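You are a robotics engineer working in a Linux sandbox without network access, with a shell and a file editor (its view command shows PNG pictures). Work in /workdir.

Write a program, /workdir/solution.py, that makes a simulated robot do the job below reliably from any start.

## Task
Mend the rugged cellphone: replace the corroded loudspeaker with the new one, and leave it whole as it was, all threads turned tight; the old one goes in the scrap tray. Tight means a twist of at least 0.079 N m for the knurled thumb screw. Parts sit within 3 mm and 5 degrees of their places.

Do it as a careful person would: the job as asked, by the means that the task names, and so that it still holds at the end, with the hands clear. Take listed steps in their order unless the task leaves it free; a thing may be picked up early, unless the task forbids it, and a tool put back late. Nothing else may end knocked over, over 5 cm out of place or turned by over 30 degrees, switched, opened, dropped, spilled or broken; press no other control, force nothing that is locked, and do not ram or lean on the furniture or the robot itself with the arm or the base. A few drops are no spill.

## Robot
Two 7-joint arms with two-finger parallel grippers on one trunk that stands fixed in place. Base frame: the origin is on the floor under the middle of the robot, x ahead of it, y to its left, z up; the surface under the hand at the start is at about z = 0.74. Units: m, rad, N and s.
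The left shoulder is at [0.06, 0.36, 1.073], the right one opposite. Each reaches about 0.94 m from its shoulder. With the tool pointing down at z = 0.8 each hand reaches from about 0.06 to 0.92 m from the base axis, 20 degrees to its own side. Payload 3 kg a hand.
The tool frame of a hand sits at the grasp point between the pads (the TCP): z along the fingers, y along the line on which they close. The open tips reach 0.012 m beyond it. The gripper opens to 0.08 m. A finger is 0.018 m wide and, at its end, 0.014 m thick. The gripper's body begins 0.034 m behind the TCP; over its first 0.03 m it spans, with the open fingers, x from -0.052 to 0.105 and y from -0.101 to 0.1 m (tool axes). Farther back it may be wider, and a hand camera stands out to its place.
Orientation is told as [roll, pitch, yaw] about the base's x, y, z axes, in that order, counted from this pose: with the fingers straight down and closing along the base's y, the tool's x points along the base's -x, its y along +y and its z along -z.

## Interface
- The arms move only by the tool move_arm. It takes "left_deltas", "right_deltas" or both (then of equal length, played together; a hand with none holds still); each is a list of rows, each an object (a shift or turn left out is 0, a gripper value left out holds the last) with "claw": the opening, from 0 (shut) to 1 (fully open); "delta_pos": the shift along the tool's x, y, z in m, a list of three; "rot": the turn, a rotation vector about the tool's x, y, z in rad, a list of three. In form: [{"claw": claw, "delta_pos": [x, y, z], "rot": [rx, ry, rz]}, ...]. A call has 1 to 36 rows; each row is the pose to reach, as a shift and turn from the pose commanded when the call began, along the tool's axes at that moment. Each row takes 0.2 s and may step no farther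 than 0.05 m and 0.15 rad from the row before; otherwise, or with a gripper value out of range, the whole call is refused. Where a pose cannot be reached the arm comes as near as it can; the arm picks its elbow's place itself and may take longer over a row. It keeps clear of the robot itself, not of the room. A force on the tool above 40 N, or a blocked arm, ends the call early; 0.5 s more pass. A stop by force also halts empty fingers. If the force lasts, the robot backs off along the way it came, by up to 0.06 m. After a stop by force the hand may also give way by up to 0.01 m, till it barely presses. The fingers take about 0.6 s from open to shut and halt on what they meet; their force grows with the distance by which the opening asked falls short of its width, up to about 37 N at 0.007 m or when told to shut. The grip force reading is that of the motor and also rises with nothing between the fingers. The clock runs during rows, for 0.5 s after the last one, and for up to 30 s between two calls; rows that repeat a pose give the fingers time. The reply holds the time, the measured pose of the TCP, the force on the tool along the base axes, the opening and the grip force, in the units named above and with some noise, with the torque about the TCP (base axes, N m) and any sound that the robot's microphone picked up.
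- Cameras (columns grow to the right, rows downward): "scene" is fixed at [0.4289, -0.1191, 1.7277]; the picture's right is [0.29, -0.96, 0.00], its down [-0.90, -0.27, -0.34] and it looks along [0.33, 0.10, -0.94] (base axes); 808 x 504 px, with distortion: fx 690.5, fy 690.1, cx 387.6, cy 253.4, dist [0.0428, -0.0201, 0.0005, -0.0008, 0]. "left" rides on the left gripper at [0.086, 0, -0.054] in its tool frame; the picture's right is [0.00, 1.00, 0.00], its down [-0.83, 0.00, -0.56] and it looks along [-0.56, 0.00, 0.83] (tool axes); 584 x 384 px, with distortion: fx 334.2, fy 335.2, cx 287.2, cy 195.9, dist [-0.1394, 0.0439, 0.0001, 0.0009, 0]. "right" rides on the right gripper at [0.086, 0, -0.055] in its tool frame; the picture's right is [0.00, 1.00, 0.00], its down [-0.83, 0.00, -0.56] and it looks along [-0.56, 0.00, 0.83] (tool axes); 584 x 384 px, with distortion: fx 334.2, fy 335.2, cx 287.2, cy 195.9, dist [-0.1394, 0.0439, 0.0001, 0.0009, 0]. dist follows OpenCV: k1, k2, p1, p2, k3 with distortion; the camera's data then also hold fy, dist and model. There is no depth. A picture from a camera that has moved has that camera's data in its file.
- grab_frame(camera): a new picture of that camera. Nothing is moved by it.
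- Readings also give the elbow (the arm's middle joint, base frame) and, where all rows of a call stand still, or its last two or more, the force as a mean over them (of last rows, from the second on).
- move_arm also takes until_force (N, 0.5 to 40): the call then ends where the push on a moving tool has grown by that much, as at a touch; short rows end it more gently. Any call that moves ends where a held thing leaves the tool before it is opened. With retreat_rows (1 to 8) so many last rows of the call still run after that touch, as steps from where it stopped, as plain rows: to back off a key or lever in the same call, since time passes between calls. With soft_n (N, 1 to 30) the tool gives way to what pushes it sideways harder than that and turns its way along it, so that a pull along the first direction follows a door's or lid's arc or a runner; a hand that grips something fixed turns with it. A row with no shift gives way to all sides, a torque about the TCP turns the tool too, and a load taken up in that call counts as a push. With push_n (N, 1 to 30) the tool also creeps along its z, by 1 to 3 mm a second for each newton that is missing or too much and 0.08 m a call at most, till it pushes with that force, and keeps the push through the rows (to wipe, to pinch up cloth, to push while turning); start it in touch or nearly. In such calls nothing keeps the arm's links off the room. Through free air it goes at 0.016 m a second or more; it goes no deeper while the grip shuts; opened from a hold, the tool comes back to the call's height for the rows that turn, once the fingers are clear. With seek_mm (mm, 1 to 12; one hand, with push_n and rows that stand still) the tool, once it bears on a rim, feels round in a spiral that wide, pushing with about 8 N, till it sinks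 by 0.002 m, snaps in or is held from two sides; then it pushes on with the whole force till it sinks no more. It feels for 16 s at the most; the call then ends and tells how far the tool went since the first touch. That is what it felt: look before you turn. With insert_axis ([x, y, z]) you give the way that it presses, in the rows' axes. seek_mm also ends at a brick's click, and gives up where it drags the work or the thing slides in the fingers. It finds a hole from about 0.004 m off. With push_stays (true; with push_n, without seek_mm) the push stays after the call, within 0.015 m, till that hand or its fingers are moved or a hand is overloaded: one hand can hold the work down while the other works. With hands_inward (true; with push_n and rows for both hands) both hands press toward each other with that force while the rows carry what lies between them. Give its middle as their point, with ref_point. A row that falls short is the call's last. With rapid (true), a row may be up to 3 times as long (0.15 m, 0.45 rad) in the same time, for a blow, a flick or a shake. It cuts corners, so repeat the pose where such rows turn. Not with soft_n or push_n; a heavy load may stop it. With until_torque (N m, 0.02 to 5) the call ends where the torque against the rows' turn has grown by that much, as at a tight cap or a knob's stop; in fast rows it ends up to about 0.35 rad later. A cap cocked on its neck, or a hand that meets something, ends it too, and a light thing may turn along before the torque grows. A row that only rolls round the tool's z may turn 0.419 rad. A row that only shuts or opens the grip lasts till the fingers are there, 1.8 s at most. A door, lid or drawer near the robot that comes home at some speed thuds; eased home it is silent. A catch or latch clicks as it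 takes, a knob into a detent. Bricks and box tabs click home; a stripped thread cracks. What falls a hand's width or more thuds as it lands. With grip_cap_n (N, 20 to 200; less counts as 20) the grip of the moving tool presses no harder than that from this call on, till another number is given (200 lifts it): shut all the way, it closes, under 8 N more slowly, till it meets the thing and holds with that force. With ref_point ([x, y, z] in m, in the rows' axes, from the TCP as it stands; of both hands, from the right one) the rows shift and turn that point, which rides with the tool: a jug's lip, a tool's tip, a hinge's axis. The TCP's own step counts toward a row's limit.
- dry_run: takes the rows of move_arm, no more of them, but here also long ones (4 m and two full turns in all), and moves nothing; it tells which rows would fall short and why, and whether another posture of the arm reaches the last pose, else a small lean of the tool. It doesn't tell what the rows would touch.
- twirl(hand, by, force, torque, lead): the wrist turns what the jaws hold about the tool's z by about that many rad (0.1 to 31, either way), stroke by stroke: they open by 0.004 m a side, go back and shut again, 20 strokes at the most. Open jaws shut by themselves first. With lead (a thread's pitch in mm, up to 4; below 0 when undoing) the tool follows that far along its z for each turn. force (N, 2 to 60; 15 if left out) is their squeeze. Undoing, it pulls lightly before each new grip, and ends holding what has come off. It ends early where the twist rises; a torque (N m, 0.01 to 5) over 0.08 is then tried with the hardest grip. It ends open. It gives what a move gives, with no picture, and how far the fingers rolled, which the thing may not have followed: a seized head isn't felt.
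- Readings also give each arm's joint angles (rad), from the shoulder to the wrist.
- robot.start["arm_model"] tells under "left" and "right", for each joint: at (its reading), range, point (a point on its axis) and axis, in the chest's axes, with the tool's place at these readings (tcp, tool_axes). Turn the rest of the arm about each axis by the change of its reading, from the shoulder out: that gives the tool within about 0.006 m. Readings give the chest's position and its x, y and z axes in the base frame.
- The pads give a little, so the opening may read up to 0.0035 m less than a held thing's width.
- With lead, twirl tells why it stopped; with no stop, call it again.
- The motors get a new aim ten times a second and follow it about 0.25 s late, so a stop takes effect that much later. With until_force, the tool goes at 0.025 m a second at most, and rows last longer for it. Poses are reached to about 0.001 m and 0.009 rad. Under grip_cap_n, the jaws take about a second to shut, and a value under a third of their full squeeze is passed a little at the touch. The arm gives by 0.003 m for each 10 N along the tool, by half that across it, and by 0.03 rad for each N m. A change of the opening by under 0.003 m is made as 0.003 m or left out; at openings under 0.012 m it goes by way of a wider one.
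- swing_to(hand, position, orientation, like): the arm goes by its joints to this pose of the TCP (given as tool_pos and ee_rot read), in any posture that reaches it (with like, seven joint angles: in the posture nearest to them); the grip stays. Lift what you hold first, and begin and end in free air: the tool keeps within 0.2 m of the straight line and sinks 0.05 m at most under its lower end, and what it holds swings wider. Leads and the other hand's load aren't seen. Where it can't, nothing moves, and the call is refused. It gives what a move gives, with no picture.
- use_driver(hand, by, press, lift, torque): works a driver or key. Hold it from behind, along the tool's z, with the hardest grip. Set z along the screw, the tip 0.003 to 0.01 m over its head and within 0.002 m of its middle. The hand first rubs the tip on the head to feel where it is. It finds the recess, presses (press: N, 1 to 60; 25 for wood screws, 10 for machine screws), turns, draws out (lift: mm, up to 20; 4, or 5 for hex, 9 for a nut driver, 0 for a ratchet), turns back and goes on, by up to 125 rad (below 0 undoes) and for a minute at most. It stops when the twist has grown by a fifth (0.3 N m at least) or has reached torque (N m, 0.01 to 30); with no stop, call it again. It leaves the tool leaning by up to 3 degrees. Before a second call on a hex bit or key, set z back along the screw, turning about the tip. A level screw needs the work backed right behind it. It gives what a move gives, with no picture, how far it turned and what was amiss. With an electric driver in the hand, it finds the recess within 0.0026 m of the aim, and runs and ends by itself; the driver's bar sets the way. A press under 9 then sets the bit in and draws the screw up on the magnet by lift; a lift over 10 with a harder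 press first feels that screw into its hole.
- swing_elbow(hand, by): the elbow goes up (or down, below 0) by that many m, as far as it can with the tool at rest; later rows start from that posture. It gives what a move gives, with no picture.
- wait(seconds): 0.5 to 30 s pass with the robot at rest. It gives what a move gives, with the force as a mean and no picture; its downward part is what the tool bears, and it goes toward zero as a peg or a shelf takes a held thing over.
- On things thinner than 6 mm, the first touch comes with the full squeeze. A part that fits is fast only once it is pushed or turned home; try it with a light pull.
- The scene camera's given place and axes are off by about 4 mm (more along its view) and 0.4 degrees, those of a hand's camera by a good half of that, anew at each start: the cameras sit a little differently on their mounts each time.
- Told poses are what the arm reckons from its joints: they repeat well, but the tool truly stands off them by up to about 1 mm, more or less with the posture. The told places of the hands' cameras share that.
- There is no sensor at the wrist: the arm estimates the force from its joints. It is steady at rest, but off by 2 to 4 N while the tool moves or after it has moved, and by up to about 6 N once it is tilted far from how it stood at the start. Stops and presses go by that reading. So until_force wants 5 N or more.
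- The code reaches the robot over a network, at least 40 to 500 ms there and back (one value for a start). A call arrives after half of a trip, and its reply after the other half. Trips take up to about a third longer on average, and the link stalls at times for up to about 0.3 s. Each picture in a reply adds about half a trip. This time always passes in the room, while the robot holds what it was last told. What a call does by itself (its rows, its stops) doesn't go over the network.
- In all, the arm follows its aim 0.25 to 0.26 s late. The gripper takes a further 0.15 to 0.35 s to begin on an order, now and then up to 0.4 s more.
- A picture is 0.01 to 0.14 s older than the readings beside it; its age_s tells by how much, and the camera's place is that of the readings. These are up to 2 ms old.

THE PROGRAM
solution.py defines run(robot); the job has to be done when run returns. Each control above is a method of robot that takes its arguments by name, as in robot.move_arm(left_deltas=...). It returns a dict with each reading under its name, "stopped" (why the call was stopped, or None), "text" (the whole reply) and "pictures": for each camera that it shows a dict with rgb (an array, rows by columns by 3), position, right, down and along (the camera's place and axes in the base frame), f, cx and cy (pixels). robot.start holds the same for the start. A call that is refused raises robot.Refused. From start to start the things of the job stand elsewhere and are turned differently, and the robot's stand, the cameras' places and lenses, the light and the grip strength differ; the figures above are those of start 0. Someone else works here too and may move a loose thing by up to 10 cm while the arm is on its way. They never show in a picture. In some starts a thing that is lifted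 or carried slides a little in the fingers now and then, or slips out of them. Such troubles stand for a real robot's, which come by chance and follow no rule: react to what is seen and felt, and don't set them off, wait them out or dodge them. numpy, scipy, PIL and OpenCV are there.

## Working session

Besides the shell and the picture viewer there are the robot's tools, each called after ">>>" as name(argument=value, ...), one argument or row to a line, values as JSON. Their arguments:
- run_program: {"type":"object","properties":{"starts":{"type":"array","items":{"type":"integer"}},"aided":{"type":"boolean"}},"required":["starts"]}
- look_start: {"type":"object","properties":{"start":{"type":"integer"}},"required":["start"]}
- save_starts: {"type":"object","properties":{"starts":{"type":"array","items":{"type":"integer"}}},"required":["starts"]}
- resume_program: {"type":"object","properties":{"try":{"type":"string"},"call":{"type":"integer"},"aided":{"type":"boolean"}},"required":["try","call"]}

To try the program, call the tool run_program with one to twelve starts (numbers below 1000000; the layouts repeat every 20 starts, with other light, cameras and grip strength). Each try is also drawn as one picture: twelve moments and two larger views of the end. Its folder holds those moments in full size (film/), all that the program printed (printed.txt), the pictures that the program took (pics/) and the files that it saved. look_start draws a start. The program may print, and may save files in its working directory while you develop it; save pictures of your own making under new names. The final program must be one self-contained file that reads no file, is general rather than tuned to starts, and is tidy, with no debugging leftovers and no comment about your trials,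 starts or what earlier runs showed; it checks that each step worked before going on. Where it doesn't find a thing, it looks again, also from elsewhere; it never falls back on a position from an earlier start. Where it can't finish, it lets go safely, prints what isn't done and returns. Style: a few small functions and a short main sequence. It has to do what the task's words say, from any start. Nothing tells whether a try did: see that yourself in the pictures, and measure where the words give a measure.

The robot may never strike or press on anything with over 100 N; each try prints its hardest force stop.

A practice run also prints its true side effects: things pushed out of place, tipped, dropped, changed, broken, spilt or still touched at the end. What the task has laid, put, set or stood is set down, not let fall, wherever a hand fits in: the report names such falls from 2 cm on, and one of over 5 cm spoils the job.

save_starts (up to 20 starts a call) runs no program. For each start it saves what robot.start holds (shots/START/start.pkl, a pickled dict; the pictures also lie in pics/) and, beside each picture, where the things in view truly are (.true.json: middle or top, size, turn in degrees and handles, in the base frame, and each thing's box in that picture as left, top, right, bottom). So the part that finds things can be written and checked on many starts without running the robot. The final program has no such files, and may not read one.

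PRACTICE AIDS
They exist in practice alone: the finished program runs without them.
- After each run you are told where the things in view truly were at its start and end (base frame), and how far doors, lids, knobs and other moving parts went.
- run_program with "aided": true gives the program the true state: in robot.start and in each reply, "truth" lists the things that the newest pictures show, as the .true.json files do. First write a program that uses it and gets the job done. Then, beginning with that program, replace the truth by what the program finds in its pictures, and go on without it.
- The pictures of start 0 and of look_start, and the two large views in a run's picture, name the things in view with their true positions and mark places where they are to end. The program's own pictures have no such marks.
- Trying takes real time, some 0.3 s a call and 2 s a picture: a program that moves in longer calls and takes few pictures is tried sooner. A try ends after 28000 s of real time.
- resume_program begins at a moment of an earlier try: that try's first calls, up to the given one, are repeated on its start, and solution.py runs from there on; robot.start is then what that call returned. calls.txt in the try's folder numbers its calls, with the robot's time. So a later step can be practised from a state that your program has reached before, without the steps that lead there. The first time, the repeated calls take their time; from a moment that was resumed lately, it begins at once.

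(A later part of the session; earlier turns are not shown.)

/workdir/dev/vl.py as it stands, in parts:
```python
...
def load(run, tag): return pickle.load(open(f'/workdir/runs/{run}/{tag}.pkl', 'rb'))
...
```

```bash
cd /workdir; awk '$1>=250' runs/018_start4/log.txt | cut -c1-260 | head -90
```

```text
 250   775.1     move_ l 2  [607.1 112.0 807.5 -89.7  -0.1  -0.1] F [ 2.1 -0.7 -0.4] Tz 0.03 w 0.0519 g 0.1  
 251   778.2     move_ l 12 {'until_force': 8} [606.9 112.0 784.6 -89.7  -0.1  -0.1] F [ 0.3 -1.3 -0.1] Tz 0.16 w 0.0519 g 0.0  
 252   780.0     move_ l 1  [606.9 111.5 784.7 -89.7   0.3  -0.1] F [ 1.8 -1.3 -0.5] Tz 0.14 w 0.037 g 36.6  
 253   781.7     move_ l 5 {'until_force': 20} [606.9 111.5 809.9 -89.7   0.3   0.0] F [ 1.1 -1.6 -1.7] Tz -0.07 w 0.037 g 36.8  
 253   781.7 put battery grip [-0.3  0.0 -6.2  0.0 -0.3  0.0] goal [608.1 109.6 778.5 -89.9  -0.0   0.0]
 254   783.1     move_ l 3  [608.5 109.1 808.7 -89.7   0.3  -0.1] F [ 2.2 -0.5 -2.1] Tz -0.07 w 0.037 g 36.6  
 255   783.1   fit HELD battery [79] [608.3 109.4 802.0 -89.8  -0.2   0.0] 1.0 step [-0.0 -0.2 -0.5  0.1 -0.2 -0.1] true [608, 109, 799, -90.0, 0]
 256   784.3     move_ l 1  [608.4 109.1 805.8 -90.3   0.3   0.0] F [ 1.1 -0.2 -1.9] Tz 0.02 w 0.037 g 36.9  
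 257   787.4     move_ l 13 {'until_force': 6} [608.7 108.8 788.9 -90.2   0.3  -0.1] F [-0.1 -0.3 -0.2] Tz 0.04 w 0.037 g 36.9 STOP 
 258   790.6     move_ l 3 {'push_n': 8, 'seek_mm': 3} [608.3 111.4 784.8 -90.1   0.2  -0.1] F [ 1.1 -1.2 -0.2] Tz 0.07 w 0.037 g 36.8 STOP ['the left tool went since the first touch: [-0.0006, 0.0029, -0.0038]', 'stops so far: 1, the hardest at 40 N', 'stoppe
 259   791.8     move_ l 1  [608.3 111.4 784.8 -90.1   0.2  -0.1] F [ 2.4 -0.9 -0.5] Tz -0.02 w 0.0519 g 0.0  ['stops so far: 1, the hardest at 40 N']
 260   793.5     move_ l 4 {'until_force': 20} [608.2 111.7 807.4 -90.2   0.2  -0.1] F [ 2.5 -1.0 -1.6] Tz 0.06 w 0.0519 g 0.0  ['stops so far: 1, the hardest at 40 N']
 260   793.5 put done, true [607, 111, 775, -90.0, 0]
 261   795.0     move_ l 4  [567.9 109.8 843.1 -90.2   0.3  -0.1] F [ 1.0  0.5 -1.3] Tz 0.03 w 0.0798 g 0.1  ['stops so far: 1, the hardest at 40 N']
 263   797.0     move_ l 4  [606.6 112.1 823.7 -89.7  -0.3   0.0] F [ 2.2  0.4 -0.3] Tz -0.05 w 0.0798 g 0.0  ['stops so far: 1, the hardest at 40 N']
 264   797.0   fit LOOSE battery [80, 81] [607.1 111.1 777.9 -90.0  -0.3   0.2] 1.0 step [ 0.6  0.2 -0.6  0.2 -0.3 -0.1] true [607, 111, 775, -90.0, 0]
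 264   797.0   fit FLAT battery [80, 81] [607.0 111.5 778.5 -90.0  -0.0  -0.0] 1.0 step [-0.4 -0.1 -0.0 -0.0 -0.0  0.0] true [607, 111, 775, -90.0, 0]
 265   798.4     move_ l 2  [607.3 111.6 807.6 -89.7  -0.3   0.0] F [ 0.8  0.7 -1.1] Tz 0.1 w 0.0519 g 0.0  ['stops so far: 1, the hardest at 40 N']
 266   801.6     move_ l 12 {'until_force': 8} [607.3 111.3 785.4 -90.0   0.0   0.0] F [ 1.7  0.4 -0.8] Tz 0.06 w 0.0519 g 0.0  ['stops so far: 1, the hardest at 40 N']
 267   803.7     move_ l 1  [607.3 111.3 785.3 -90.0   0.0   0.0] F [ 1.8  0.4 -0.8] Tz 0.06 w 0.0367 g 37.0  ['stops so far: 1, the hardest at 40 N']
 268   805.4     move_ l 5 {'until_force': 20} [607.3 111.8 809.0 -90.0   0.0   0.0] F [ 0.5  0.5 -1.0] Tz -0.06 w 0.0367 g 37.7  ['stops so far: 1, the hardest at 40 N']
 268   805.4 put battery grip [-0.2  0.0 -6.8  0.0 -0.0  0.0] goal [608.1 109.6 778.5 -89.9  -0.0   0.0]
 269   806.8     move_ l 3  [608.1 109.3 809.1 -90.0   0.0   0.0] F [ 2.8 -0.2  0.2] Tz 0.0 w 0.0367 g 37.6  ['stops so far: 1, the hardest at 40 N']
 270   806.8   fit HELD battery [82] [608.0 109.1 802.1 -90.0  -0.3   0.0] 1.0 step [ 0.5 -0.1 -0.2  0.0 -0.3  0.0] true [608, 109, 798, -90.0, 0]
 271   808.0     move_ l 1  [608.2 109.5 806.5 -90.0   0.0   0.0] F [ 2.8 -0.1  1.0] Tz 0.09 w 0.0367 g 37.1  ['stops so far: 1, the hardest at 40 N']
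 272   811.1     move_ l 13 {'until_force': 6} [609.3 109.0 789.4 -90.0   0.0   0.0] F [-0.3  0.1  0.2] Tz 0.07 w 0.0367 g 37.2 STOP ['stops so far: 1, the hardest at 40 N']
 273   821.6     move_ l 3 {'push_n': 8, 'seek_mm': 3} [606.9 110.0 785.2 -90.0  -0.1   0.0] F [ 3.5  0.8 -0.7] Tz -0.1 w 0.0367 g 37.1 STOP ['the left tool went since the first touch: [-0.0022, 0.0012, -0.0041]', 'stops so far: 1, the hardest at 40 N', 'stopp
 274   822.7     move_ l 1  [606.8 110.0 785.0 -90.0  -0.1   0.0] F [ 0.8  0.2 -0.4] Tz -0.11 w 0.0519 g 0.1  ['stops so far: 1, the hardest at 40 N']
 275   824.3     move_ l 4 {'until_force': 20} [606.8 109.7 807.6 -90.0  -0.1   0.0] F [ 1.9  1.3 -0.9] Tz -0.1 w 0.0519 g 0.1  ['stops so far: 1, the hardest at 40 N']
 275   824.3 put done, true [607, 109, 775, -90.0, 0]
 276   825.8     move_ l 4  [567.7 109.2 843.0 -90.0  -0.1   0.0] F [ 1.0  0.5 -0.1] Tz -0.06 w 0.0798 g 0.1  ['stops so far: 1, the hardest at 40 N']
 278   827.8     move_ l 4  [606.8 109.9 823.4 -90.0  -0.1   0.0] F [ 1.3  1.8 -1.5] Tz -0.09 w 0.0798 g 0.1  ['stops so far: 1, the hardest at 40 N']
 279   827.8   fit LOOSE battery [83, 84] [606.7 109.5 778.1 -90.0  -0.4   0.1] 1.0 step [ 0.2  0.1 -0.4  0.1 -0.4 -0.1] true [607, 109, 775, -90.0, 0]
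 279   827.8   fit FLAT battery [83, 84] [606.7 109.8 778.5 -89.9  -0.0  -0.0] 1.0 step [-0.3 -0.0 -0.0 -0.0 -0.0  0.0] true [607, 109, 775, -90.0, 0]
 279   827.8 === step 10 put back the rear shell
 280   829.7     move_ l 4  [567.3 109.9 843.5 -90.0  -0.1   0.0] F [ 1.7 -0.6 -0.8] Tz -0.14 w 0.0798 g 0.2  ['stops so far: 1, the hardest at 40 N']
 282   831.6     move_ l 4  [607.4 109.9 823.8 -89.5   0.4   0.2] F [0.2 0.0 1.3] Tz -0.08 w 0.0798 g 0.1  ['stops so far: 1, the hardest at 40 N']
 283   831.6   fit LOOSE open phone [85, 86] [607.5 109.4 778.5 -89.9  -0.2   0.4] 1.0 step [-0.0  0.0 -0.0  0.4 -0.2 -0.0] true [608, 110, 766, -90.0, 0]
 283   831.6   fit FLAT open phone [85, 86] [607.5 109.4 778.5 -89.9  -0.0   0.0] 1.0 step [-0.0 -0.0  0.0  0.0 -0.0  0.0] true [608, 110, 766, -90.0, 0]
 284   834.1     move_ l 7  [444.6 109.6 828.1 -89.5  -0.2   0.0] F [1.1 0.1 0.4] Tz 0.08 w 0.0798 g 0.0  ['stops so far: 1, the hardest at 40 N']
 286   836.3     move_ l 5  [484.1 139.3 900.0 -90.0   0.3   0.0] F [ 0.6 -1.5 -1.3] Tz -0.05 w 0.0798 g 0.1  ['stops so far: 1, the hardest at 40 N']
 288   839.0     move_ l 6  [388.1 165.4 827.7 -90.5  -0.2   0.0] F [ 0.2 -0.3  0.1] Tz 0.08 w 0.0798 g 0.0  ['stops so far: 1, the hardest at 40 N']
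 290   840.9     move_ l 4  [427.7 166.0 807.2 -90.5  -0.2   0.0] F [ 0.9 -0.2 -0.9] Tz 0.01 w 0.0798 g 0.0  ['stops so far: 1, the hardest at 40 N']
 291   840.9   fit LOOSE rear shell [89, 90] [428.0 165.9 760.2 -90.7  -0.0  -0.2] 0.98 step [-0.0  0.0  0.2 -0.2 -0.0 -0.1] true [428, 166, 750, -91.0, 0]
 291   840.9   fit FLAT rear shell [89, 90] [428.0 165.7 760.0 -90.7  -0.0  -0.0] 0.95 step [ 0.1  0.0  0.0 -0.0 -0.0  0.0] true [428, 166, 750, -91.0, 0]
 292   842.4     move_ l 2  [428.2 165.5 807.4 -91.0   0.3   0.0] F [ 0.9 -1.1 -0.3] Tz 0.11 w 0.0718 g 0.1  ['stops so far: 1, the hardest at 40 N']
 293   848.1     move_ l 25 {'until_force': 8} [428.2 165.2 757.7 -91.0   0.3   0.0] F [ 1.6  0.0 -1.0] Tz 0.11 w 0.0718 g 0.1  ['stops so far: 1, the hardest at 40 N']
 294   850.0     move_ l 1  [428.2 165.1 757.8 -91.0   0.2   0.0] F [ 1.8 -0.1 -0.8] Tz 0.11 w 0.0573 g 37.0  ['stops so far: 1, the hardest at 40 N']
 295   852.9     move_ l 10 {'until_force': 20} [427.6 166.1 813.3 -91.0   0.3   0.0] F [ 2.1  0.2 -1.0] Tz -0.08 w 0.0573 g 37.2  ['stops so far: 1, the hardest at 40 N']
 295   852.9 put rear shell grip [-0.6  0.0  2.2  0.0 -0.2  0.0] goal [607.5 109.4 781.0 -89.9  -0.0   0.0]
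 296   855.0     move_ l 7  [607.7 108.6 813.1 -90.0   0.3   0.2] F [ 0.5 -1.2 -2.3] Tz -0.02 w 0.0573 g 36.7  ['stops so far: 1, the hardest at 40 N']
 297   855.0   fit HELD rear shell [91] [607.6 109.1 815.4 -89.8  -0.4   0.3] 0.92 step [ 0.2 -0.1  0.1  0.0 -0.5  0.2] true [608, 109, 805, -90.0, 0]
 298   856.3     move_ l 1  [607.4 108.5 809.6 -90.0   0.3  -0.4] F [ 1.2 -0.1 -1.2] Tz 0.03 w 0.0573 g 36.8  ['stops so far: 1, the hardest at 40 N']
 299   860.6     move_ l 18 {'until_force': 6} [607.5 109.2 779.1 -90.0   0.3  -0.3] F [ 1.7  1.4 -0.8] Tz -0.03 w 0.0573 g 37.4 STOP ['stops so far: 1, the hardest at 40 N']
 300   861.9     move_ l 1  [607.6 108.1 779.2 -90.1   0.3  -0.3] F [2.0 0.0 0.4] Tz 0.0 w 0.0722 g 0.2  ['stops so far: 1, the hardest at 40 N']
 301   863.8     move_ l 5 {'until_force': 20} [607.1 108.3 807.4 -90.0   0.3  -0.3] F [ 2.2  0.2 -0.9] Tz -0.07 w 0.0722 g 0.0  ['stops so far: 1, the hardest at 40 N']
 301   863.8 put done, true [608, 109, 771, -90.0, 0]
 302   865.4     move_ l 4  [567.1 109.2 845.8 -90.0   0.2  -0.1] F [ 2.6 -1.4 -0.3] Tz 0.02 w 0.08 g 0.0  ['stops so far: 1, the hardest at 40 N']
 304   867.3     move_ l 4  [607.5 109.3 826.3 -89.5  -0.3  -0.2] F [ 0.9  1.0 -1.2] Tz -0.05 w 0.08 g 0.0  ['stops so far: 1, the hardest at 40 N']
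 305   867.3   fit LOOSE rear shell [92, 93] [607.5 109.9 781.5 -89.8   0.1  -0.3] 0.98 step [-0.4 -0.2  0.5 -0.3  0.1 -0.1] true [608, 109, 771, -90.0, 0]
 305   867.3   fit FLAT rear shell [92, 93] [607.5 109.5 781.0 -89.8  -0.0  -0.0] 0.93 step [ 0.4  0.1  0.0 -0.0 -0.0  0.0] true [608, 109, 771, -90.0, 0]
 305   867.3 === step 11 turn the upper thumb screw tight
 306   869.2     move_ l 4  [567.9 109.3 845.8 -90.0   0.2  -0.1] F [ 2.2 -0.3 -1.3] Tz -0.13 w 0.08 g 0.1  ['stops so far: 1, the hardest at 40 N']
 308   871.1     move_ l 4  [607.6 110.1 826.3 -89.7  -0.1   0.0] F [ 1.7 -0.8 -0.9] Tz -0.06 w 0.08 g 0.0  ['stops so far: 1, the hardest at 40 N']
 309   871.1   fit LOOSE rear shell [94, 95] [607.4 110.0 781.3 -89.8   0.0  -0.3] 0.94 step [-0.5 -0.3  0.3 -0.3  0.0 -0.1] true [608, 109, 771, -90.0, 0]
 309   871.1   fit FLAT rear shell [94, 95] [607.3 109.8 781.0 -89.8  -0.0  -0.0] 0.95 step [ 0.2 -0.0  0.0 -0.0 -0.0 -0.0] true [608, 109, 771, -90.0, 0]
 310   875.5     move_ l 16  [687.7 373.3 827.6   0.2   0.2  -0.2] F [ 1.8  0.2 -0.3] Tz -0.07 w 0.08 g 0.0  ['stops so far: 1, the hardest at 40 N']
 312   877.3     move_ l 4  [688.5 332.9 807.1   0.3   0.1   0.2] F [ 1.9 -1.0  0.9] Tz 0.06 w 0.08 g 0.1  ['stops so far: 1, the hardest at 40 N']
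 313   877.3   fit LOOSE upper thumb screw [96, 97] [688.3 333.4 760.9   0.1  -0.7   1.1] 0.97 step [-0.2  0.0  0.2  1.1 -0.7 -0.0] true [688, 334, 753, -98.0, 4]
 313   877.3   fit FLAT upper thumb screw [96, 97] [688.5 333.4 760.7   0.1  -0.0   0.0] 0.94 step [ 0.2 -0.0 -0.0  0.0 -0.0 -0.0] true [688, 334, 753, -98.0, 4]
 314   879.3     move_ l 2  [688.5 333.3 807.2   0.3   0.1   0.2] F [ 2.0 -1.7  0.9] Tz 0.02 w 0.03 g 0.1  ['stops so far: 1, the hardest at 40 N']
 315   884.4     move_ l 22 {'until_force': 8} [688.5 333.4 765.0  -0.1  -0.2  -0.1] F [ 2.0 -0.7  0.7] Tz 0.02 w 0.03 g 0.0  ['stops so far: 1, the hardest at 40 N']
 316   885.8     move_ l 1  [688.5 333.4 764.9  -0.1  -0.2  -0.1] F [ 2.1 -0.8  0.7] Tz 0.02 w 0.0149 g 36.6  ['stops so far: 1, the hardest at 40 N']
 317   888.3     move_ l 8 {'until_force': 20} [688.5 333.5 808.8  -0.1  -0.2  -0.1] F [ 1.6  0.8 -1.2] Tz -0.1 w 0.0149 g 36.7  ['stops so far: 1, the hardest at 40 N']
 317   888.3 put upper thumb screw grip [-0.0  0.0 -4.2  0.0  0.2  0.0] goal [607.2 164.8 796.0   0.2   0.0  -0.0]
 318   890.4     move_ l 7  [606.9 165.4 808.7  -0.1  -0.1  -0.1] F [0.7 0.3 0.7] Tz 0.02 w 0.0149 g 36.6  ['stops so far: 1, the hardest at 40 N']
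 319   890.4   fit HELD upper thumb screw [98] [606.8 165.2 804.8  -0.1  -0.1  -0.1] 0.44 step [-0.1 -0.2  0.2  0.0 -0.1  0.0] true [607, 166, 797, -98.0, 4]
 320   891.7     move_ l 1  [607.0 165.6 806.0  -0.1  -0.2  -0.1] F [ 1.1 -0.2  0.0] Tz 0.08 w 0.0149 g 37.4  ['stops so far: 1, the hardest at 40 N']
 321   893.5     move_ l 5 {'until_force': 6} [607.5 165.4 801.5  -0.1  -0.1  -0.1] F [ 0.8 -0.1 -0.6] Tz -0.03 w 0.0147 g 37.2 STOP ['stops so far: 1, the hardest at 40 N']
 322   894.6     move_ l 1  [607.5 165.4 801.5  -0.1  -0.1  -0.1] F [ 0.7 -0.2 -0.5] Tz -0.03 w 0.0298 g 0.1  ['stops so far: 1, the hardest at 40 N']
 323   895.7     move_ l 2 {'until_force': 20} [606.9 165.3 807.1  -0.1  -0.1  -0.1] F [ 3.0 -1.4 -1.6] Tz -0.12 w 0.0298 g 0.0  ['stops so far: 1, the hardest at 40 N']
 323   895.7 put done, true [608, 160, 786, -108.0, 50]
 324   897.7     move_ l 4  [606.4 204.7 860.8   0.2   0.0  -0.1] F [ 3.0 -0.5 -0.5] Tz -0.07 w 0.08 g 0.0  ['stops so far: 1, the hardest at 40 N']
 326   899.6     move_ l 4  [603.0 159.2 841.5   0.2   0.0  -0.1] F [ 0.4 -0.5 -0.5] Tz -0.03 w 0.08 g 0.1  ['stops so far: 1, the hardest at 40 N']
 327   899.6   fit LOOSE upper thumb screw [99, 100] [606.1 156.4 793.5   0.2   0.1   1.0] 0.47 step [ 2.8 -2.5 -2.5  1.0  0.1 -0.0] true [608, 160, 786, -108.0, 50]
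 328   901.7     move_ l 5  [576.3 165.2 935.9   0.2  -0.1  -0.1] F [0.5 0.0 0.4] Tz -0.06 w 0.08 g 0.1  ['stops so far: 1, the hardest at 40 N']
 330   904.0     move_ l 5  [604.5 196.0 860.8   0.2   0.0  -0.1] F [ 2.6  0.6 -0.3] Tz -0.01 w 0.08 g 0.0  ['stops so far: 1, the hardest at 40 N']
 332   905.9     move_ l 4  [606.0 157.0 841.2   0.2   0.0  -0.1] F [ 1.3 -0.7  0.6] Tz 0.18 w 0.08 g 0.0  ['stops so far: 1, the hardest at 40 N']
 333   905.9   fit LOOSE upper thumb screw [102, 103] [606.5 156.1 793.8   0.1  -0.9   0.6] 0.44 step [ 1.0 -0.5 -2.2  0.6 -0.9 -0.0] true [608, 160, 786, -108.0, 50]
 334   907.8     move_ l 4  [606.7 196.1 861.1  -0.1  -0.2   0.2] F [ 2.2  0.1 -0.1] Tz -0.19 w 0.08 g 0.0  ['stops so far: 1, the hardest at 40 N']
```

```bash
cd /workdir; ls runs/018_start4 | tr '\n' ' '; cat runs/018_start4/printed.txt | cut -c1-400 | tail; ls runs/018_start4/film
```

```text
L001.pkl L002.pkl L003.pkl L004.pkl L005.pkl L006.pkl L007.pkl L008.pkl L009.pkl L010.pkl L011.pkl L012.pkl L013.pkl L014.pkl L015.pkl L016.pkl L017.pkl L018.pkl L019.pkl L020.pkl L021.pkl L022.pkl L023.pkl L024.pkl L025.pkl L026.pkl L027.pkl L028.pkl L029.pkl L030.pkl L031.pkl L032.pkl L033.pkl L034.pkl L035.pkl L036.pkl L037.pkl L038.pkl L039.pkl L040.pkl L041.pkl L042.pkl L043.pkl L044.pkl L045.pkl L046.pkl L047.pkl L048.pkl L049.pkl L050.pkl L051.pkl L052.pkl L053.pkl L054.pkl L055.pkl L056.pkl L057.pkl L058.pkl L059.pkl L060.pkl L061.pkl L062.pkl L063.pkl L064.pkl L065.pkl L066.pkl L067.pkl L068.pkl L069.pkl L070.pkl L071.pkl L072.pkl L073.pkl L074.pkl L075.pkl L076.pkl L077.pkl L078.pkl L079.pkl L080.pkl L081.pkl L082.pkl L083.pkl L084.pkl L085.pkl L086.pkl L087.pkl L088.pkl L089.pkl L090.pkl L091.pkl L092.pkl L093.pkl L094.pkl L095.pkl L096.pkl L097.pkl L098.pkl L099.pkl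 L100.pkl L101.pkl L102.pkl L103.pkl L104.pkl L105.pkl L106.pkl L107.pkl L108.pkl L109.pkl L110.pkl L111.pkl L112.pkl L113.pkl L114.pkl L115.pkl L116.pkl L117.pkl L118.pkl calls.txt film film.png fits.pkl log.txt pics printed.txt solution.py state0.pkl state1.pkl state10.pkl state11.pkl state2.pkl state3.pkl state4.pkl state5.pkl state6.pkl state7.pkl state8.pkl state9.pkl Stopped, as the upper thumb screw is nowhere to be seen. Not done: turn the upper thumb screw tight; turn the lower thumb screw tight
calls 365 looks 118 t 945.8
00_0s.png
01_19s.png
02_36s.png
03_60s.png
04_78s.png
05_222s.png
06_299s.png
07_487s.png
08_577s.png
09_713s.png
10_836s.png
11_946s.png
```

```bash
cd /workdir; cat dev/e12.py | cut -c1-220 | tail -50; for r in 014_start14 014_start2; do echo == $r; cut -c1-200 runs/$r/printed.txt | tail -32; done
```

```text
def run(robot):
    c = np.array(things(robot.start)['rugged cellphone'][0]['centre'])
    h = np.pi / 2
    views = [(0, 0, 0, 0, 0.88), (0, 0, 0.02, 0, 0.82), (-h, 0, 0, 0, 0.83), (-h, 0, 0, -0.04, 0.81), (-h, 0, 0.04, 0, 0.87), (-2 * h, 0, 0, 0, 0.83), (-2 * h, 0, -0.03, 0.03, 0.81), (-h, 0, 0, 0, 0.83),
             (0, 0.4, 0, 0, 0.84), (0, 0, 0.06, 0, 0.83), (h, 0, 0, 0, 0.83), (h, 0, 0, 0.04, 0.81), (0, 0, 0.02, 0, 0.82)]
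    for name, sgn in (('left', 1), ('right', -1)):
        L = Arm(robot, name)
        for k, (yaw, pitch, dx, dy, z) in enumerate(views):
            if sgn < 0 and yaw < -3: yaw = -2.4
            L.go([c[0] + dx, c[1] + dy, z], rmat(yaw, pitch), hold=3); L.pic(f'{name[0]}{k}')
        L.go([c[0], c[1], 0.95], rmat(0))
        L.go([0.45, sgn * 0.4, 1.0], rmat(0))
== 014_start14
== 014_start2
```

```bash
cd /workdir; python - <<'E'
import pickle,json
d=pickle.load(open('runs/018_start4/L100.pkl','rb'))
for t in d['truth']: print({k:v for k,v in t.items() if k!='box'})
E
python dev/lk.py 018_start4 96 97 98 99 100 101 94 95
```

```text
{'name': 'new loudspeaker', 'centre': [0.608, 0.083, 0.765], 'size': [0.02, 0.028, 0.007], 'yaw': -90.0, 'tilt': 0, 'foot_top_z': [0.761, 0.768]}
{'name': 'yellow rear shell', 'centre': [0.608, 0.11, 0.771], 'size': [0.128, 0.058, 0.02], 'yaw': -90.0, 'tilt': 0, 'foot_top_z': [0.761, 0.781]}
{'name': 'knurled thumb screw', 'centre': [0.608, 0.16, 0.786], 'size': [0.016, 0.016, 0.018], 'yaw': -108.0, 'tilt': 50, 'foot_top_z': [0.773, 0.799]}
{'name': 'knurled thumb screw', 'centre': [0.688, 0.285, 0.753], 'size': [0.016, 0.016, 0.018], 'yaw': -100.0, 'tilt': 4, 'foot_top_z': [0.744, 0.763]}
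{'name': 'scrap tray', 'top': [0.538, -0.13, 0.744], 'size': [0.1, 0.076], 'yaw': -90.0}
{'name': 'rugged cellphone', 'centre': [0.608, 0.11, 0.766], 'size': [0.128, 0.058, 0.027], 'yaw': -90.0, 'tilt': 0, 'foot_top_z': [0.752, 0.779]}
{'name': 'screw stand', 'centre': [0.688, 0.31, 0.746], 'size': [0.09, 0.036, 0.013], 'yaw': -90.0, 'tilt': 0, 'foot_top_z': [0.74, 0.753]}
{'name': 'spare part rest', 'centre': [0.694, -0.059, 0.746], 'size': [0.07, 0.07, 0.012], 'yaw': -105.0, 'tilt': 0, 'foot_top_z': [0.74, 0.752]}
{'name': 'leaflet', 'centre': [0.897, 0.101, 0.873], 'size': [0.42, 0.193, 0.265], 'yaw': -82.0, 'tilt': 0, 'foot_top_z': [0.74, 1.005]}
{'name': 'scrap tray', 'centre': [0.538, -0.13, 0.751], 'size': [0.11, 0.085, 0.022], 'yaw': -90.0, 'tilt': 0, 'foot_top_z': [0.74, 0.762]}
{'name': 'module board', 'centre': [0.603, -0.675, 0.746], 'size': [0.2, 0.23, 0.012], 'yaw': -90.0, 'tilt': 0, 'foot_top_z': [0.74, 0.752]}
```

View /workdir/dev/a.png

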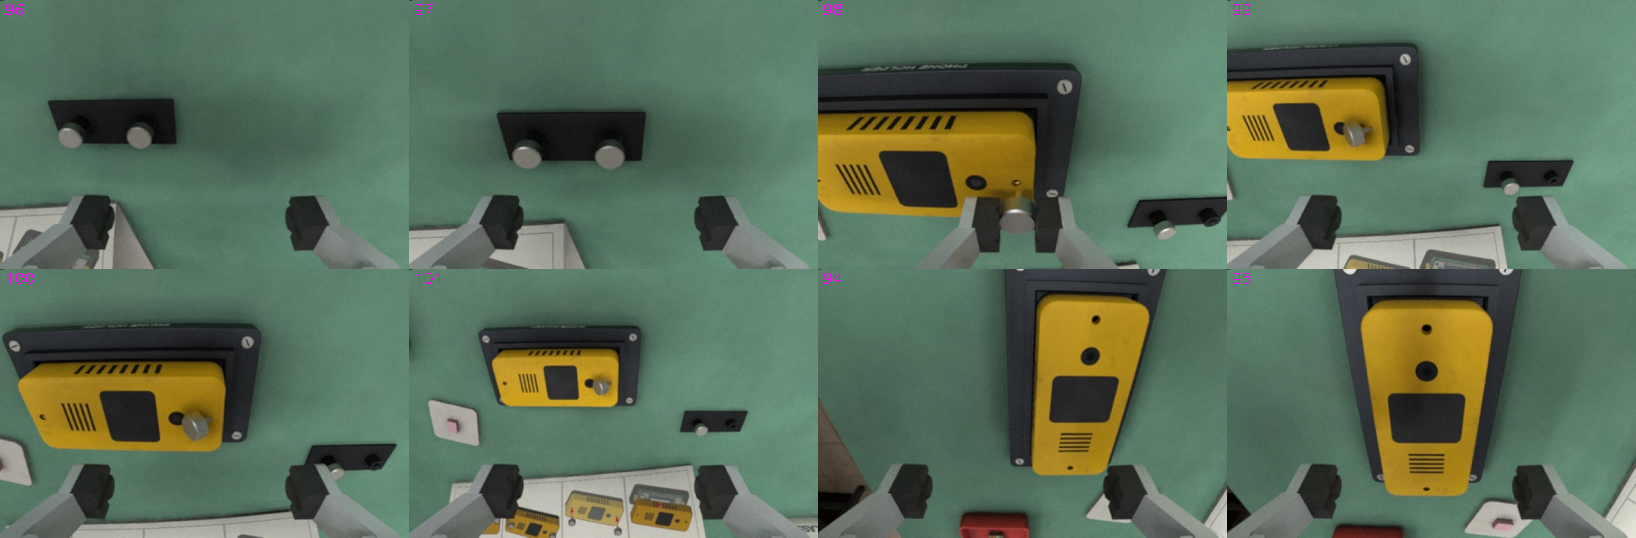

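```bash
cd /workdir; grep -l "twirl" dev/e*.py; cat dev/e9.py | cut -c1-200 | tail -40; for r in runs/0[01]*; do echo $r $(wc -l < $r/printed.txt) $(grep -c -i twist $r/printed.txt); done
```

```text
dev/e2.py
dev/e6.py
dev/e7.py
dev/e9.py
        exact(L, np.array([c[0], c[1] + dy, 0.7945]), Z)
        for j in range(4):
            r = L.take(robot.twirl(hand='left', by=-31, force=20, lead=-0.8)); L.show('twirl')
            if r['stopped']: break
        L.pic(f'off{k}'); tell(L.r, 'thumb')
        exact(L, np.array([c[0], c[1] + dy, L.p[2]]), L.R)
        L.go(L.p - [0, 0, 0.012], step=0.002, until_force=5); tell(L.r, 'thumb')
        L.grip(0.03); tell(L.r, 'thumb')
        L.go(L.p + [0, 0, 0.03])
    L.go([c[0], c[1], 0.83], Y, w=0.08); L.pic('loose'); tell(L.r, 'thumb')
    exact(L, np.array([c[0], c[1], 0.779]), Y)
    L.grip(0)
    L.go(L.p + [0, 0, 0.024], step=0.002, until_force=10, tag='liftshell'); L.pic('sh0'); tell(L.r, 'thumb', 'shell', 'cell')
    if L.r['stopped']: print('shell stuck'); return
    L.go([c[0] - 0.07, c[1] + 0.19, 0.803], Y); tell(L.r, 'thumb', 'shell')
    L.go([c[0] - 0.07, c[1] + 0.19, 0.763], Y)
    L.go([c[0] - 0.07, c[1] + 0.19, 0.75], Y, step=0.002, until_force=5); q = L.p.copy()
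    L.grip(0.08); L.go(L.p + [0, 0, 0.06]); L.pic('sh1'); tell(L.r, 'thumb', 'shell')
    L.go([c[0], c[1], 0.82], Y); L.pic('in0')
    L.go(q + [0, 0, 0.06], Y); exact(L, q + [0, 0, 0.0005], Y); L.grip(0)
    L.go([q[0], q[1], 0.805]); L.go([c[0], c[1], 0.805], Y)
    exact(L, np.array([c[0], c[1], 0.80]), Y); r = L.pic('sh2'); tell(r, 'thumb', 'shell')
    L.go([c[0], c[1], 0.772], Y, step=0.002, until_force=6, tag='seat'); L.grip(0.08); tell(L.r, 'thumb', 'shell')
    L.go(L.p + [0, 0, 0.05]); L.pic('sh3')
    for k, dy in enumerate([0.055, -0.055]):
        def scr(): return [(t['yaw'], t['centre'][2]) for t in L.r['truth'] if 'thumb' in t['name'] and abs(t['centre'][1] - c[1] - dy) < 0.01]
        L.go([c[0], c[1] + dy, 0.82], Z, w=0.03); L.pic(f'pre{k}'); log(scr())
        for j in range(4):
            exact(L, np.array([c[0], c[1] + dy, 0.7945]), L.R); L.pic(f'tw{k}')
            r = L.take(robot.twirl(hand='left', by=31, force=15, lead=0.8, torque=0.1)); L.show('twirl'); log(scr())
            if r['stopped']: break
        for z in ([0.7975, 0.7938, 0.7975] if k else [0.7938, 0.7975, 0.7938]):
            exact(L, np.array([c[0], c[1] + dy, z]), Z)
            for j in range(5):
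                L.take(robot.move_arm(left_deltas=[dict(claw=0)]))
                L.take(robot.move_arm(left_deltas=[dict(rot=[0, 0, 0.05 * (i + 1)]) for i in range(3)])); a = L.r['left_torque'][2]; g = L.r['left_grasp_force']; w = L.w
                L.take(robot.move_arm(left_deltas=[dict(claw=0.3)]))
                log('  z', z, 'grip', g, w, 'twist', round(a - L.r['left_torque'][2], 2), scr(), [l for l in L.r['text'].split('\n') if not l.startswith(('left', 'right', 'chest', 'time_s'))])
        L.go(L.p + [0, 0, 0.04])
    L.go([c[0], c[1] + 0.1, 0.9], Z); L.pic('end')
runs/002_start2 33 0
runs/003_start4 63 0
runs/004_start4 34 0
runs/005_start4 42 0
runs/006_start4 83 0
runs/007_start4 128 6
runs/008_start4 35 0
runs/009_start4 31 15
runs/010_start0 18 0
runs/010_start1 18 0
runs/010_start10 18 0
runs/010_start12 18 0
runs/010_start13 12 0
runs/010_start14 18 0
runs/010_start3 18 0
runs/010_start5 18 0
runs/010_start6 18 0
runs/010_start7 18 0
runs/010_start8 18 0
runs/010_start9 18 0
runs/011_start14 0 0
runs/011_start2 17 0
runs/011_start4 17 0
runs/011_start6 17 0
runs/012_start4 0 0
runs/013_start2 0 0
runs/013_start4 0 0
runs/014_start14 0 0
runs/014_start2 0 0
runs/014_start4 0 0
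runs/015_start11 2 0
runs/015_start4 2 0
runs/016_start11 2 0
runs/016_start4 2 0
runs/017_start11 2 0
runs/017_start4 2 0
runs/018_start11 2 0
runs/018_start4 2 0
```

```bash
cd /workdir; cut -c1-250 runs/009_start4/printed.txt | tail -32; ls runs/009_start4 | tr '\n' ' '; grep -n "twist" runs/009_start4/log.txt 2>/dev/null | cut -c1-250 | head -50
```

```text
go t 749.2 p [0.6087, 0.165, 0.7947] rot [0.002, 0.0, -2.288] F [1.7, 0.1, -1.7] T [0.05, 0.2, 0.03] w 0.0241 g 0.1 stop 
grip t 750.9 p [0.6087, 0.1652, 0.7948] rot [0.002, 0.002, -2.288] F [1.7, 1.1, -1.7] T [0.06, 0.22, 0.03] w 0.0147 g 36.5 stop 
[(-114.0, 0.782)]
0.05 1 tool -134.0 screw [(-117.0, 0.782)] [(-117.0, 0.782)] Tz 0.16 0.09 0.08 twist 0.07 []
0.05 1 tool -136.8 screw [(-120.0, 0.782)] [(-120.0, 0.782)] Tz 0.15 0.07 0.09 twist 0.08 []
0.05 1 tool -139.7 screw [(-122.0, 0.782)] [(-123.0, 0.782)] Tz 0.22 0.15 0.15 twist 0.07 []
0.05 1 tool -142.5 screw [(-125.0, 0.782)] [(-125.0, 0.782)] Tz 0.17 0.13 0.14 twist 0.04 []
0.05 1 tool -145.3 screw [(-127.0, 0.782)] [(-127.0, 0.782)] Tz 0.23 0.13 0.15 twist 0.1 []
0.1 2 tool -156.6 screw [(-128.0, 0.782)] [(-128.0, 0.782)] Tz -0.06 -0.11 -0.07 twist 0.05 []
0.1 2 tool -168.5 screw [(-131.0, 0.782)] [(-131.0, 0.782)] Tz 0.14 0.03 0.01 twist 0.11 []
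0.1 2 tool -179.8 screw [(-136.0, 0.782)] [(-136.0, 0.782)] Tz 0.29 0.21 0.21 twist 0.08 []
0.2 2 tool 157.3 screw [(-137.0, 0.782)] [(-137.0, 0.782)] Tz 0.02 -0.08 -0.08 twist 0.1 []
0.2 2 tool 134.3 screw [(-139.0, 0.782)] [(-139.0, 0.782)] Tz 0.15 0.05 0.05 twist 0.1 []
0.4 1 tool 111.6 screw [(-140.0, 0.782)] [(-140.0, 0.782)] Tz 0.19 0.2 0.2 twist -0.01 []
0.4 1 tool 88.5 screw [(-141.0, 0.782)] [(-141.0, 0.782)] Tz 0.07 0.11 0.12 twist -0.04 []
grip t 796.2 p [0.6081, 0.1646, 0.7948] rot [-0.004, -0.002, 1.544] F [0.6, -0.2, -0.6] T [0.17, 0.07, 0.12] w 0.0296 g 0.0 stop 
go t 799.5 p [0.6084, 0.1652, 0.7949] rot [0.0, -0.003, -2.963] F [1.0, 0.1, 0.1] T [-0.08, -0.01, 0.0] w 0.0296 g 0.0 stop 
go t 804.3 p [0.608, 0.165, 0.7945] rot [-0.003, -0.002, -0.171] F [1.2, -0.2, -0.4] T [-0.06, 0.22, 0.0] w 0.0296 g 0.0 stop 
twirl t 816.9 p [0.6082, 0.1652, 0.7945] rot [0.0, -0.002, -0.381] F [1.8, -0.9, -0.9] T [0.08, 0.49, 0.14] w 0.0252 g 0.0 stop the twist at the wri
       ['fingers rolled: 0.035', 'strokes: 2', 'stopped: the twist at the wrist rose to the torque asked for']
0.12 [(-141.0, 0.782)] the twist at the wrist rose to the torque asked for
twirl t 828.1 p [0.6087, 0.1652, 0.7945] rot [0.0, 0.005, 2.904] F [2.0, 0.4, -0.7] T [0.0, 0.2, -0.06] w 0.025 g 0.1 stop 
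       ['fingers rolled: 3.002', 'strokes: 2']
0.2 [(-143.0, 0.782)] None
twirl t 851.9 p [0.608, 0.1649, 0.7944] rot [0.0, 0.0, 3.046] F [2.7, -0.6, -1.5] T [0.06, 0.34, 0.13] w 0.025 g 0.0 stop 
       ['fingers rolled: 3.002', 'strokes: 3']
0.3 [(-145.0, 0.782)] None
twirl t 868.0 p [0.6083, 0.1642, 0.7949] rot [-0.003, 0.005, 2.133] F [1.0, 0.2, -0.2] T [0.03, -0.02, -0.12] w 0.0252 g 0.2 stop 
       ['fingers rolled: 3.002', 'strokes: 2']
0.5 [(-146.0, 0.782)] None
go t 869.1 p [0.6083, 0.1644, 0.8346] rot [-0.003, 0.005, 2.133] F [2.3, 0.8, 1.1] T [0.07, 0.3, -0.07] w 0.0252 g 0.0 stop 
a.pkl calls.txt film film.png pics printed.txt solution.py x_a.png 
```

```bash
cd /workdir; for r in 011_start14 011_start2 011_start4 011_start6; do echo == $r; ls runs/$r | tr '\n' ' '; grep -h "twist" runs/$r/*.txt | grep -v calls | cut -c1-150 | head -34; done
```

```text
== 011_start14
cal0.pkl cal1.pkl cal2.pkl cal3.pkl cal4.pkl cal5.pkl cal6.pkl calls.txt end.pkl film film.png fin20.pkl fin50.pkl fin80.pkl in0.pkl log.txt loose.pkl off0.pkl off1.pkl pics pre0.pkl pre1.pkl printed.txt sh0.pkl sh1.pkl sh2.pkl sh3.pkl solution.py tw0.pkl tw1.pkl x_cal0.png x_cal1.png x_cal2.png x_cal3.png x_cal4.png x_cal5.png x_cal6.png x_end.png x_fin20.png x_fin50.png x_fin80.png x_in0.png x_loose.png x_off0.png x_off1.png x_pre0.png x_pre1.png x_sh0.png x_sh1.png x_sh2.png x_sh3.png x_tw0.png x_tw1.png   z 0.7938 grip 2.5 0.0009 twist 0.01 [] ['stops so far: 5, the hardest at 59 N']
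  z 0.7938 grip 20.9 0.0 twist 0.01 [] ['stops so far: 5, the hardest at 59 N']
  z 0.7938 grip 23.4 0.0 twist 0.03 [] ['stops so far: 5, the hardest at 59 N']
  z 0.7938 grip 23.7 0.0 twist 0.02 [] ['stops so far: 5, the hardest at 59 N']
  z 0.7938 grip 23.4 0.0 twist 0.01 [] ['stops so far: 5, the hardest at 59 N']
  z 0.7975 grip 22.9 0.0 twist -0.03 [] ['stops so far: 7, the hardest at 59 N']
  z 0.7975 grip 23.3 0.0 twist -0.02 [] ['stops so far: 7, the hardest at 59 N']
  z 0.7975 grip 23.2 0.0 twist -0.01 [] ['stops so far: 7, the hardest at 59 N']
  z 0.7975 grip 23.9 0.0 twist 0.01 [] ['stops so far: 7, the hardest at 59 N']
  z 0.7975 grip 23.7 0.0 twist 0.04 [] ['stops so far: 7, the hardest at 59 N']
  z 0.7938 grip 22.8 0.0 twist 0.07 [] ['stops so far: 7, the hardest at 59 N']
  z 0.7938 grip 23.0 0.0 twist 0.08 [] ['stops so far: 7, the hardest at 59 N']
  z 0.7938 grip 23.5 0.0 twist 0.04 [] ['stops so far: 7, the hardest at 59 N']
  z 0.7938 grip 23.8 0.0 twist 0.12 [] ['stops so far: 7, the hardest at 59 N']
  z 0.7938 grip 23.0 0.0 twist 0.2 [] ['stops so far: 7, the hardest at 59 N']
  z 0.7975 grip 4.8 0.0 twist -0.01 [] ['stops so far: 7, the hardest at 59 N']
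  z 0.7975 grip 23.2 0.0 twist -0.01 [] ['stops so far: 7, the hardest at 59 N']
  z 0.7975 grip 23.3 0.0 twist 0.0 [] ['stops so far: 7, the hardest at 59 N']
  z 0.7975 grip 23.4 0.0 twist 0.02 [] ['stops so far: 7, the hardest at 59 N']
  z 0.7975 grip 23.8 0.0 twist 0.01 [] ['stops so far: 7, the hardest at 59 N']
  z 0.7938 grip 23.4 0.0 twist 0.03 [] ['stops so far: 7, the hardest at 59 N']
  z 0.7938 grip 23.2 0.0 twist -0.01 [] ['stops so far: 7, the hardest at 59 N']
  z 0.7938 grip 23.7 0.0 twist -0.01 [] ['stops so far: 7, the hardest at 59 N']
  z 0.7938 grip 22.9 0.0 twist 0.03 [] ['stops so far: 7, the hardest at 59 N']
  z 0.7938 grip 23.6 0.0 twist 0.01 [] ['stops so far: 7, the hardest at 59 N']
  z 0.7975 grip 23.0 0.0 twist 0.01 [] ['stops so far: 7, the hardest at 59 N']
  z 0.7975 grip 23.5 0.0 twist -0.01 [] ['stops so far: 7, the hardest at 59 N']
  z 0.7975 grip 23.5 0.0 twist -0.01 [] ['stops so far: 7, the hardest at 59 N']
  z 0.7975 grip 22.6 0.0 twist 0.01 [] ['stops so far: 7, the hardest at 59 N']
  z 0.7975 grip 23.3 0.0 twist 0.0 [] ['stops so far: 7, the hardest at 59 N']
== 011_start2
cal0.pkl cal1.pkl cal2.pkl cal3.pkl cal4.pkl cal5.pkl cal6.pkl calls.txt film film.png fin20.pkl fin50.pkl fin80.pkl log.txt loose.pkl off0.pkl off1.pkl pics printed.txt sh0.pkl solution.py x_cal0.png x_cal1.png x_cal2.png x_cal3.png x_cal4.png x_cal5.png x_cal6.png x_fin20.png x_fin50.png x_fin80.png x_loose.png x_off0.png x_off1.png x_sh0.png == 011_start4
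cal0.pkl cal1.pkl cal2.pkl cal3.pkl cal4.pkl cal5.pkl cal6.pkl calls.txt film film.png fin20.pkl fin50.pkl fin80.pkl log.txt loose.pkl off0.pkl off1.pkl pics printed.txt sh0.pkl solution.py x_cal0.png x_cal1.png x_cal2.png x_cal3.png x_cal4.png x_cal5.png x_cal6.png x_fin20.png x_fin50.png x_fin80.png x_loose.png x_off0.png x_off1.png x_sh0.png == 011_start6
cal0.pkl cal1.pkl cal2.pkl cal3.pkl cal4.pkl cal5.pkl cal6.pkl calls.txt film film.png fin20.pkl fin50.pkl fin80.pkl log.txt loose.pkl off0.pkl off1.pkl pics printed.txt sh0.pkl solution.py x_cal0.png x_cal1.png x_cal2.png x_cal3.png x_cal4.png x_cal5.png x_cal6.png x_fin20.png x_fin50.png x_fin80.png x_loose.png x_off0.png x_off1.png x_sh0.png 
```

```bash
cd /workdir; grep -h "fit LOOSE" runs/018_start4/log.txt runs/018_start11/log.txt | awk '{$1="";$2="";print}' | sed 's/step.*true/true/' | cut -c1-150 | sort -k3,4 -s | head -80
```

```text
  fit LOOSE battery [40, 41] [606.9 111.6 778.2 -89.9 -0.2 -0.0] 1.0 true [607, 111, 775, -90.0, 0]
  fit LOOSE battery [40, 41] [756.9 61.4 778.6 -89.9 0.3 -0.3] 1.0 true [757, 61, 775, -90.0, 0]
  fit LOOSE battery [43, 44] [607.1 258.1 747.8 -89.6 -0.2 0.1] 1.0 true [607, 257, 744, -90.0, 0]
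  fit LOOSE battery [43, 44] [725.8 202.6 746.5 -90.0 -0.7 0.4] 1.0 true [726, 203, 744, -90.0, 0]
  fit LOOSE battery [74, 75] [607.0 258.1 747.8 -89.6 -0.2 -0.0] 1.0 true [607, 257, 744, -90.0, 0]
  fit LOOSE battery [77, 78] [607.1 111.5 778.1 -89.9 -0.4 0.2] 1.0 true [607, 111, 775, -90.0, 0]
  fit LOOSE battery [80, 81] [607.1 111.1 777.9 -90.0 -0.3 0.2] 1.0 true [607, 111, 775, -90.0, 0]
  fit LOOSE battery [83, 84] [606.7 109.5 778.1 -90.0 -0.4 0.1] 1.0 true [607, 109, 775, -90.0, 0]
  fit LOOSE corroded loudspeaker [51, 52] [607.2 83.3 767.1 -89.9 -0.5 -0.1] 0.97 true [607, 84, 764, -90.0, 0]
  fit LOOSE corroded loudspeaker [56, 57] [ 537.0 -130.7 750.4 -179.5 3.1 1.1] 0.9 true [538, -131, 747, -180.0, 0]
  fit LOOSE corroded loudspeaker [51, 52] [758.1 33.7 766.8 -89.9 -0.1 -0.1] 0.94 true [757, 33, 764, -90.0, 0]
  fit LOOSE inner frame [46, 47] [607.3 110.3 770.4 -89.9 -0.3 -0.0] 0.9 true [607, 110, 771, -90.0, 0]
  fit LOOSE inner frame [49, 50] [520.0 242.0 742.0 -89.5 -0.3 -0.2] 0.92 true [520, 242, 743, -90.0, 0]
  fit LOOSE inner frame [67, 68] [519.9 242.1 741.9 -89.5 -0.3 -0.1] 0.86 true [520, 242, 743, -90.0, 0]
  fit LOOSE inner frame [70, 71] [608.2 110.0 770.3 -89.9 -0.6 0.2] 0.89 true [608, 110, 771, -90.0, 0]
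  fit LOOSE inner frame [72, 73] [608.1 110.1 770.7 -89.9 -0.3 0.1] 0.89 true [608, 110, 771, -90.0, 0]
  fit LOOSE inner frame [46, 47] [756.9 59.5 770.1 -90.1 -0.2 0.1] 0.8 true [757, 60, 771, -90.0, 0]
  fit LOOSE inner frame [49, 50] [646.5 192.5 741.9 -90.1 -0.0 -0.2] 0.87 true [647, 192, 743, -90.0, 0]
  fit LOOSE lower thumb screw [26, 27] [607.5 54.7 790.7 0.2 0.7 -0.6] 1.0 true [608, 55, 782, -90.0, 0]
  fit LOOSE lower thumb screw [31, 32] [687.9 286.4 762.4 0.1 1.0 -2.3] 0.97 true [688, 286, 753, -101.0, 4]
  fit LOOSE lower thumb screw [26, 27] [757.3 4.8 791.4 -0.1 -0.3 -0.3] 0.88 true [758, 5, 782, -90.0, 0]
  fit LOOSE lower thumb screw [31, 32] [839.1 237.0 762.2 -0.0 2.3 2.1] 0.88 true [839, 238, 753, -84.0, 5]
  fit LOOSE new loudspeaker [60, 61] [ 693.8 -59.2 758.1 -105.2 -1.3 0.2] 1.0 true [694, -59, 755, -105.0, 0]
  fit LOOSE new loudspeaker [63, 64] [607.8 83.0 767.1 -89.8 -1.2 0.2] 1.0 true [608, 83, 764, -90.0, 0]
  fit LOOSE open phone [65, 66] [607.6 110.1 778.7 -89.9 -0.3 0.2] 1.0 true [608, 110, 766, -90.0, 0]
  fit LOOSE open phone [85, 86] [607.5 109.4 778.5 -89.9 -0.2 0.4] 1.0 true [608, 110, 766, -90.0, 0]
  fit LOOSE rear shell [17, 18] [607.9 110.3 781.6 -89.9 -0.2 -0.3] 0.95 true [608, 110, 771, -90.0, 0]
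  fit LOOSE rear shell [34, 35] [607.2 110.8 781.0 -89.9 -0.2 -0.0] 0.93 true [607, 111, 771, -90.0, 0]
  fit LOOSE rear shell [37, 38] [484.2 109.6 760.3 -89.8 -0.2 -0.1] 0.95 true [484, 110, 750, -90.0, 0]
  fit LOOSE rear shell [89, 90] [428.0 165.9 760.2 -90.7 -0.0 -0.2] 0.98 true [428, 166, 750, -91.0, 0]
  fit LOOSE rear shell [92, 93] [607.5 109.9 781.5 -89.8 0.1 -0.3] 0.98 true [608, 109, 771, -90.0, 0]
  fit LOOSE rear shell [94, 95] [607.4 110.0 781.3 -89.8 0.0 -0.3] 0.94 true [608, 109, 771, -90.0, 0]
  fit LOOSE rear shell [17, 18] [757.8 59.6 780.9 -90.1 -0.1 -0.2] 0.91 true [758, 60, 771, -90.0, 0]
  fit LOOSE rear shell [34, 35] [757.4 60.2 781.2 -90.0 0.2 -0.3] 0.94 true [758, 60, 771, -90.0, 0]
  fit LOOSE rear shell [37, 38] [633.8 59.9 759.8 -90.1 -0.0 -0.3] 0.92 true [634, 60, 750, -90.0, 0]
  fit LOOSE scrap tray [53, 54] [ 538.0 -130.6 762.4 -179.9 -0.6 -0.2] 0.78 true [538, -130, 751, -90.0, 0]
  fit LOOSE screw stand [21, 22] [688.0 309.9 742.1 0.1 -0.2 -0.0] 1.0 true [688, 310, 746, -90.0, 0]
  fit LOOSE screw stand [28, 29] [687.9 310.0 742.2 -0.0 0.0 -0.2] 0.92 true [688, 310, 746, -90.0, 0]
  fit LOOSE screw stand [21, 22] [838.1 259.5 742.0 -0.0 0.2 -0.1] 1.0 true [838, 260, 746, -90.0, 0]
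  fit LOOSE screw stand [28, 29] [838.2 259.8 741.8 -0.3 0.0 -0.4] 0.92 true [838, 260, 746, -90.0, 0]
  fit LOOSE speaker pocket [58, 59] [607.5 83.4 760.7 -89.7 -0.9 0.5] 0.95 true [608, 110, 766, -90.0, 0]
  fit LOOSE upper thumb screw [19, 20] [608.5 164.7 789.9 0.2 -0.3 -0.5] 0.97 true [608, 165, 782, -90.0, 0]
  fit LOOSE upper thumb screw [24, 25] [688.1 333.4 760.7 0.1 -0.3 0.9] 1.0 true [688, 334, 753, -98.0, 4]
  fit LOOSE upper thumb screw [96, 97] [688.3 333.4 760.9 0.1 -0.7 1.1] 0.97 true [688, 334, 753, -98.0, 4]
  fit LOOSE upper thumb screw [99, 100] [606.1 156.4 793.5 0.2 0.1 1.0] 0.47 true [608, 160, 786, -108.0, 50]
  fit LOOSE upper thumb screw [102, 103] [606.5 156.1 793.8 0.1 -0.9 0.6] 0.44 true [608, 160, 786, -108.0, 50]
  fit LOOSE upper thumb screw [104, 105] [606.1 156.3 792.7 0.2 -1.4 0.0] 0.22 true [608, 160, 786, -108.0, 50]
  fit LOOSE upper thumb screw [111, 112] [606.2 156.3 793.7 0.1 -0.8 1.0] 0.44 true [608, 160, 786, -108.0, 50]
  fit LOOSE upper thumb screw [114, 115] [665.7 295.7 793.8 0.2 -0.2 -0.2] 0.28 true [688, 285, 753, -100.0, 4]
  fit LOOSE upper thumb screw [117, 118] [606.1 156.0 793.5 0.1 -0.7 -0.1] 0.47 true [608, 160, 786, -108.0, 50]
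  fit LOOSE upper thumb screw [19, 20] [757.7 114.7 790.8 -0.1 0.4 -0.2] 1.0 true [758, 115, 782, -90.0, 0]
  fit LOOSE upper thumb screw [24, 25] [837.4 283.3 762.0 0.1 -0.6 1.6] 1.0 true [838, 284, 753, -98.0, 4]
```

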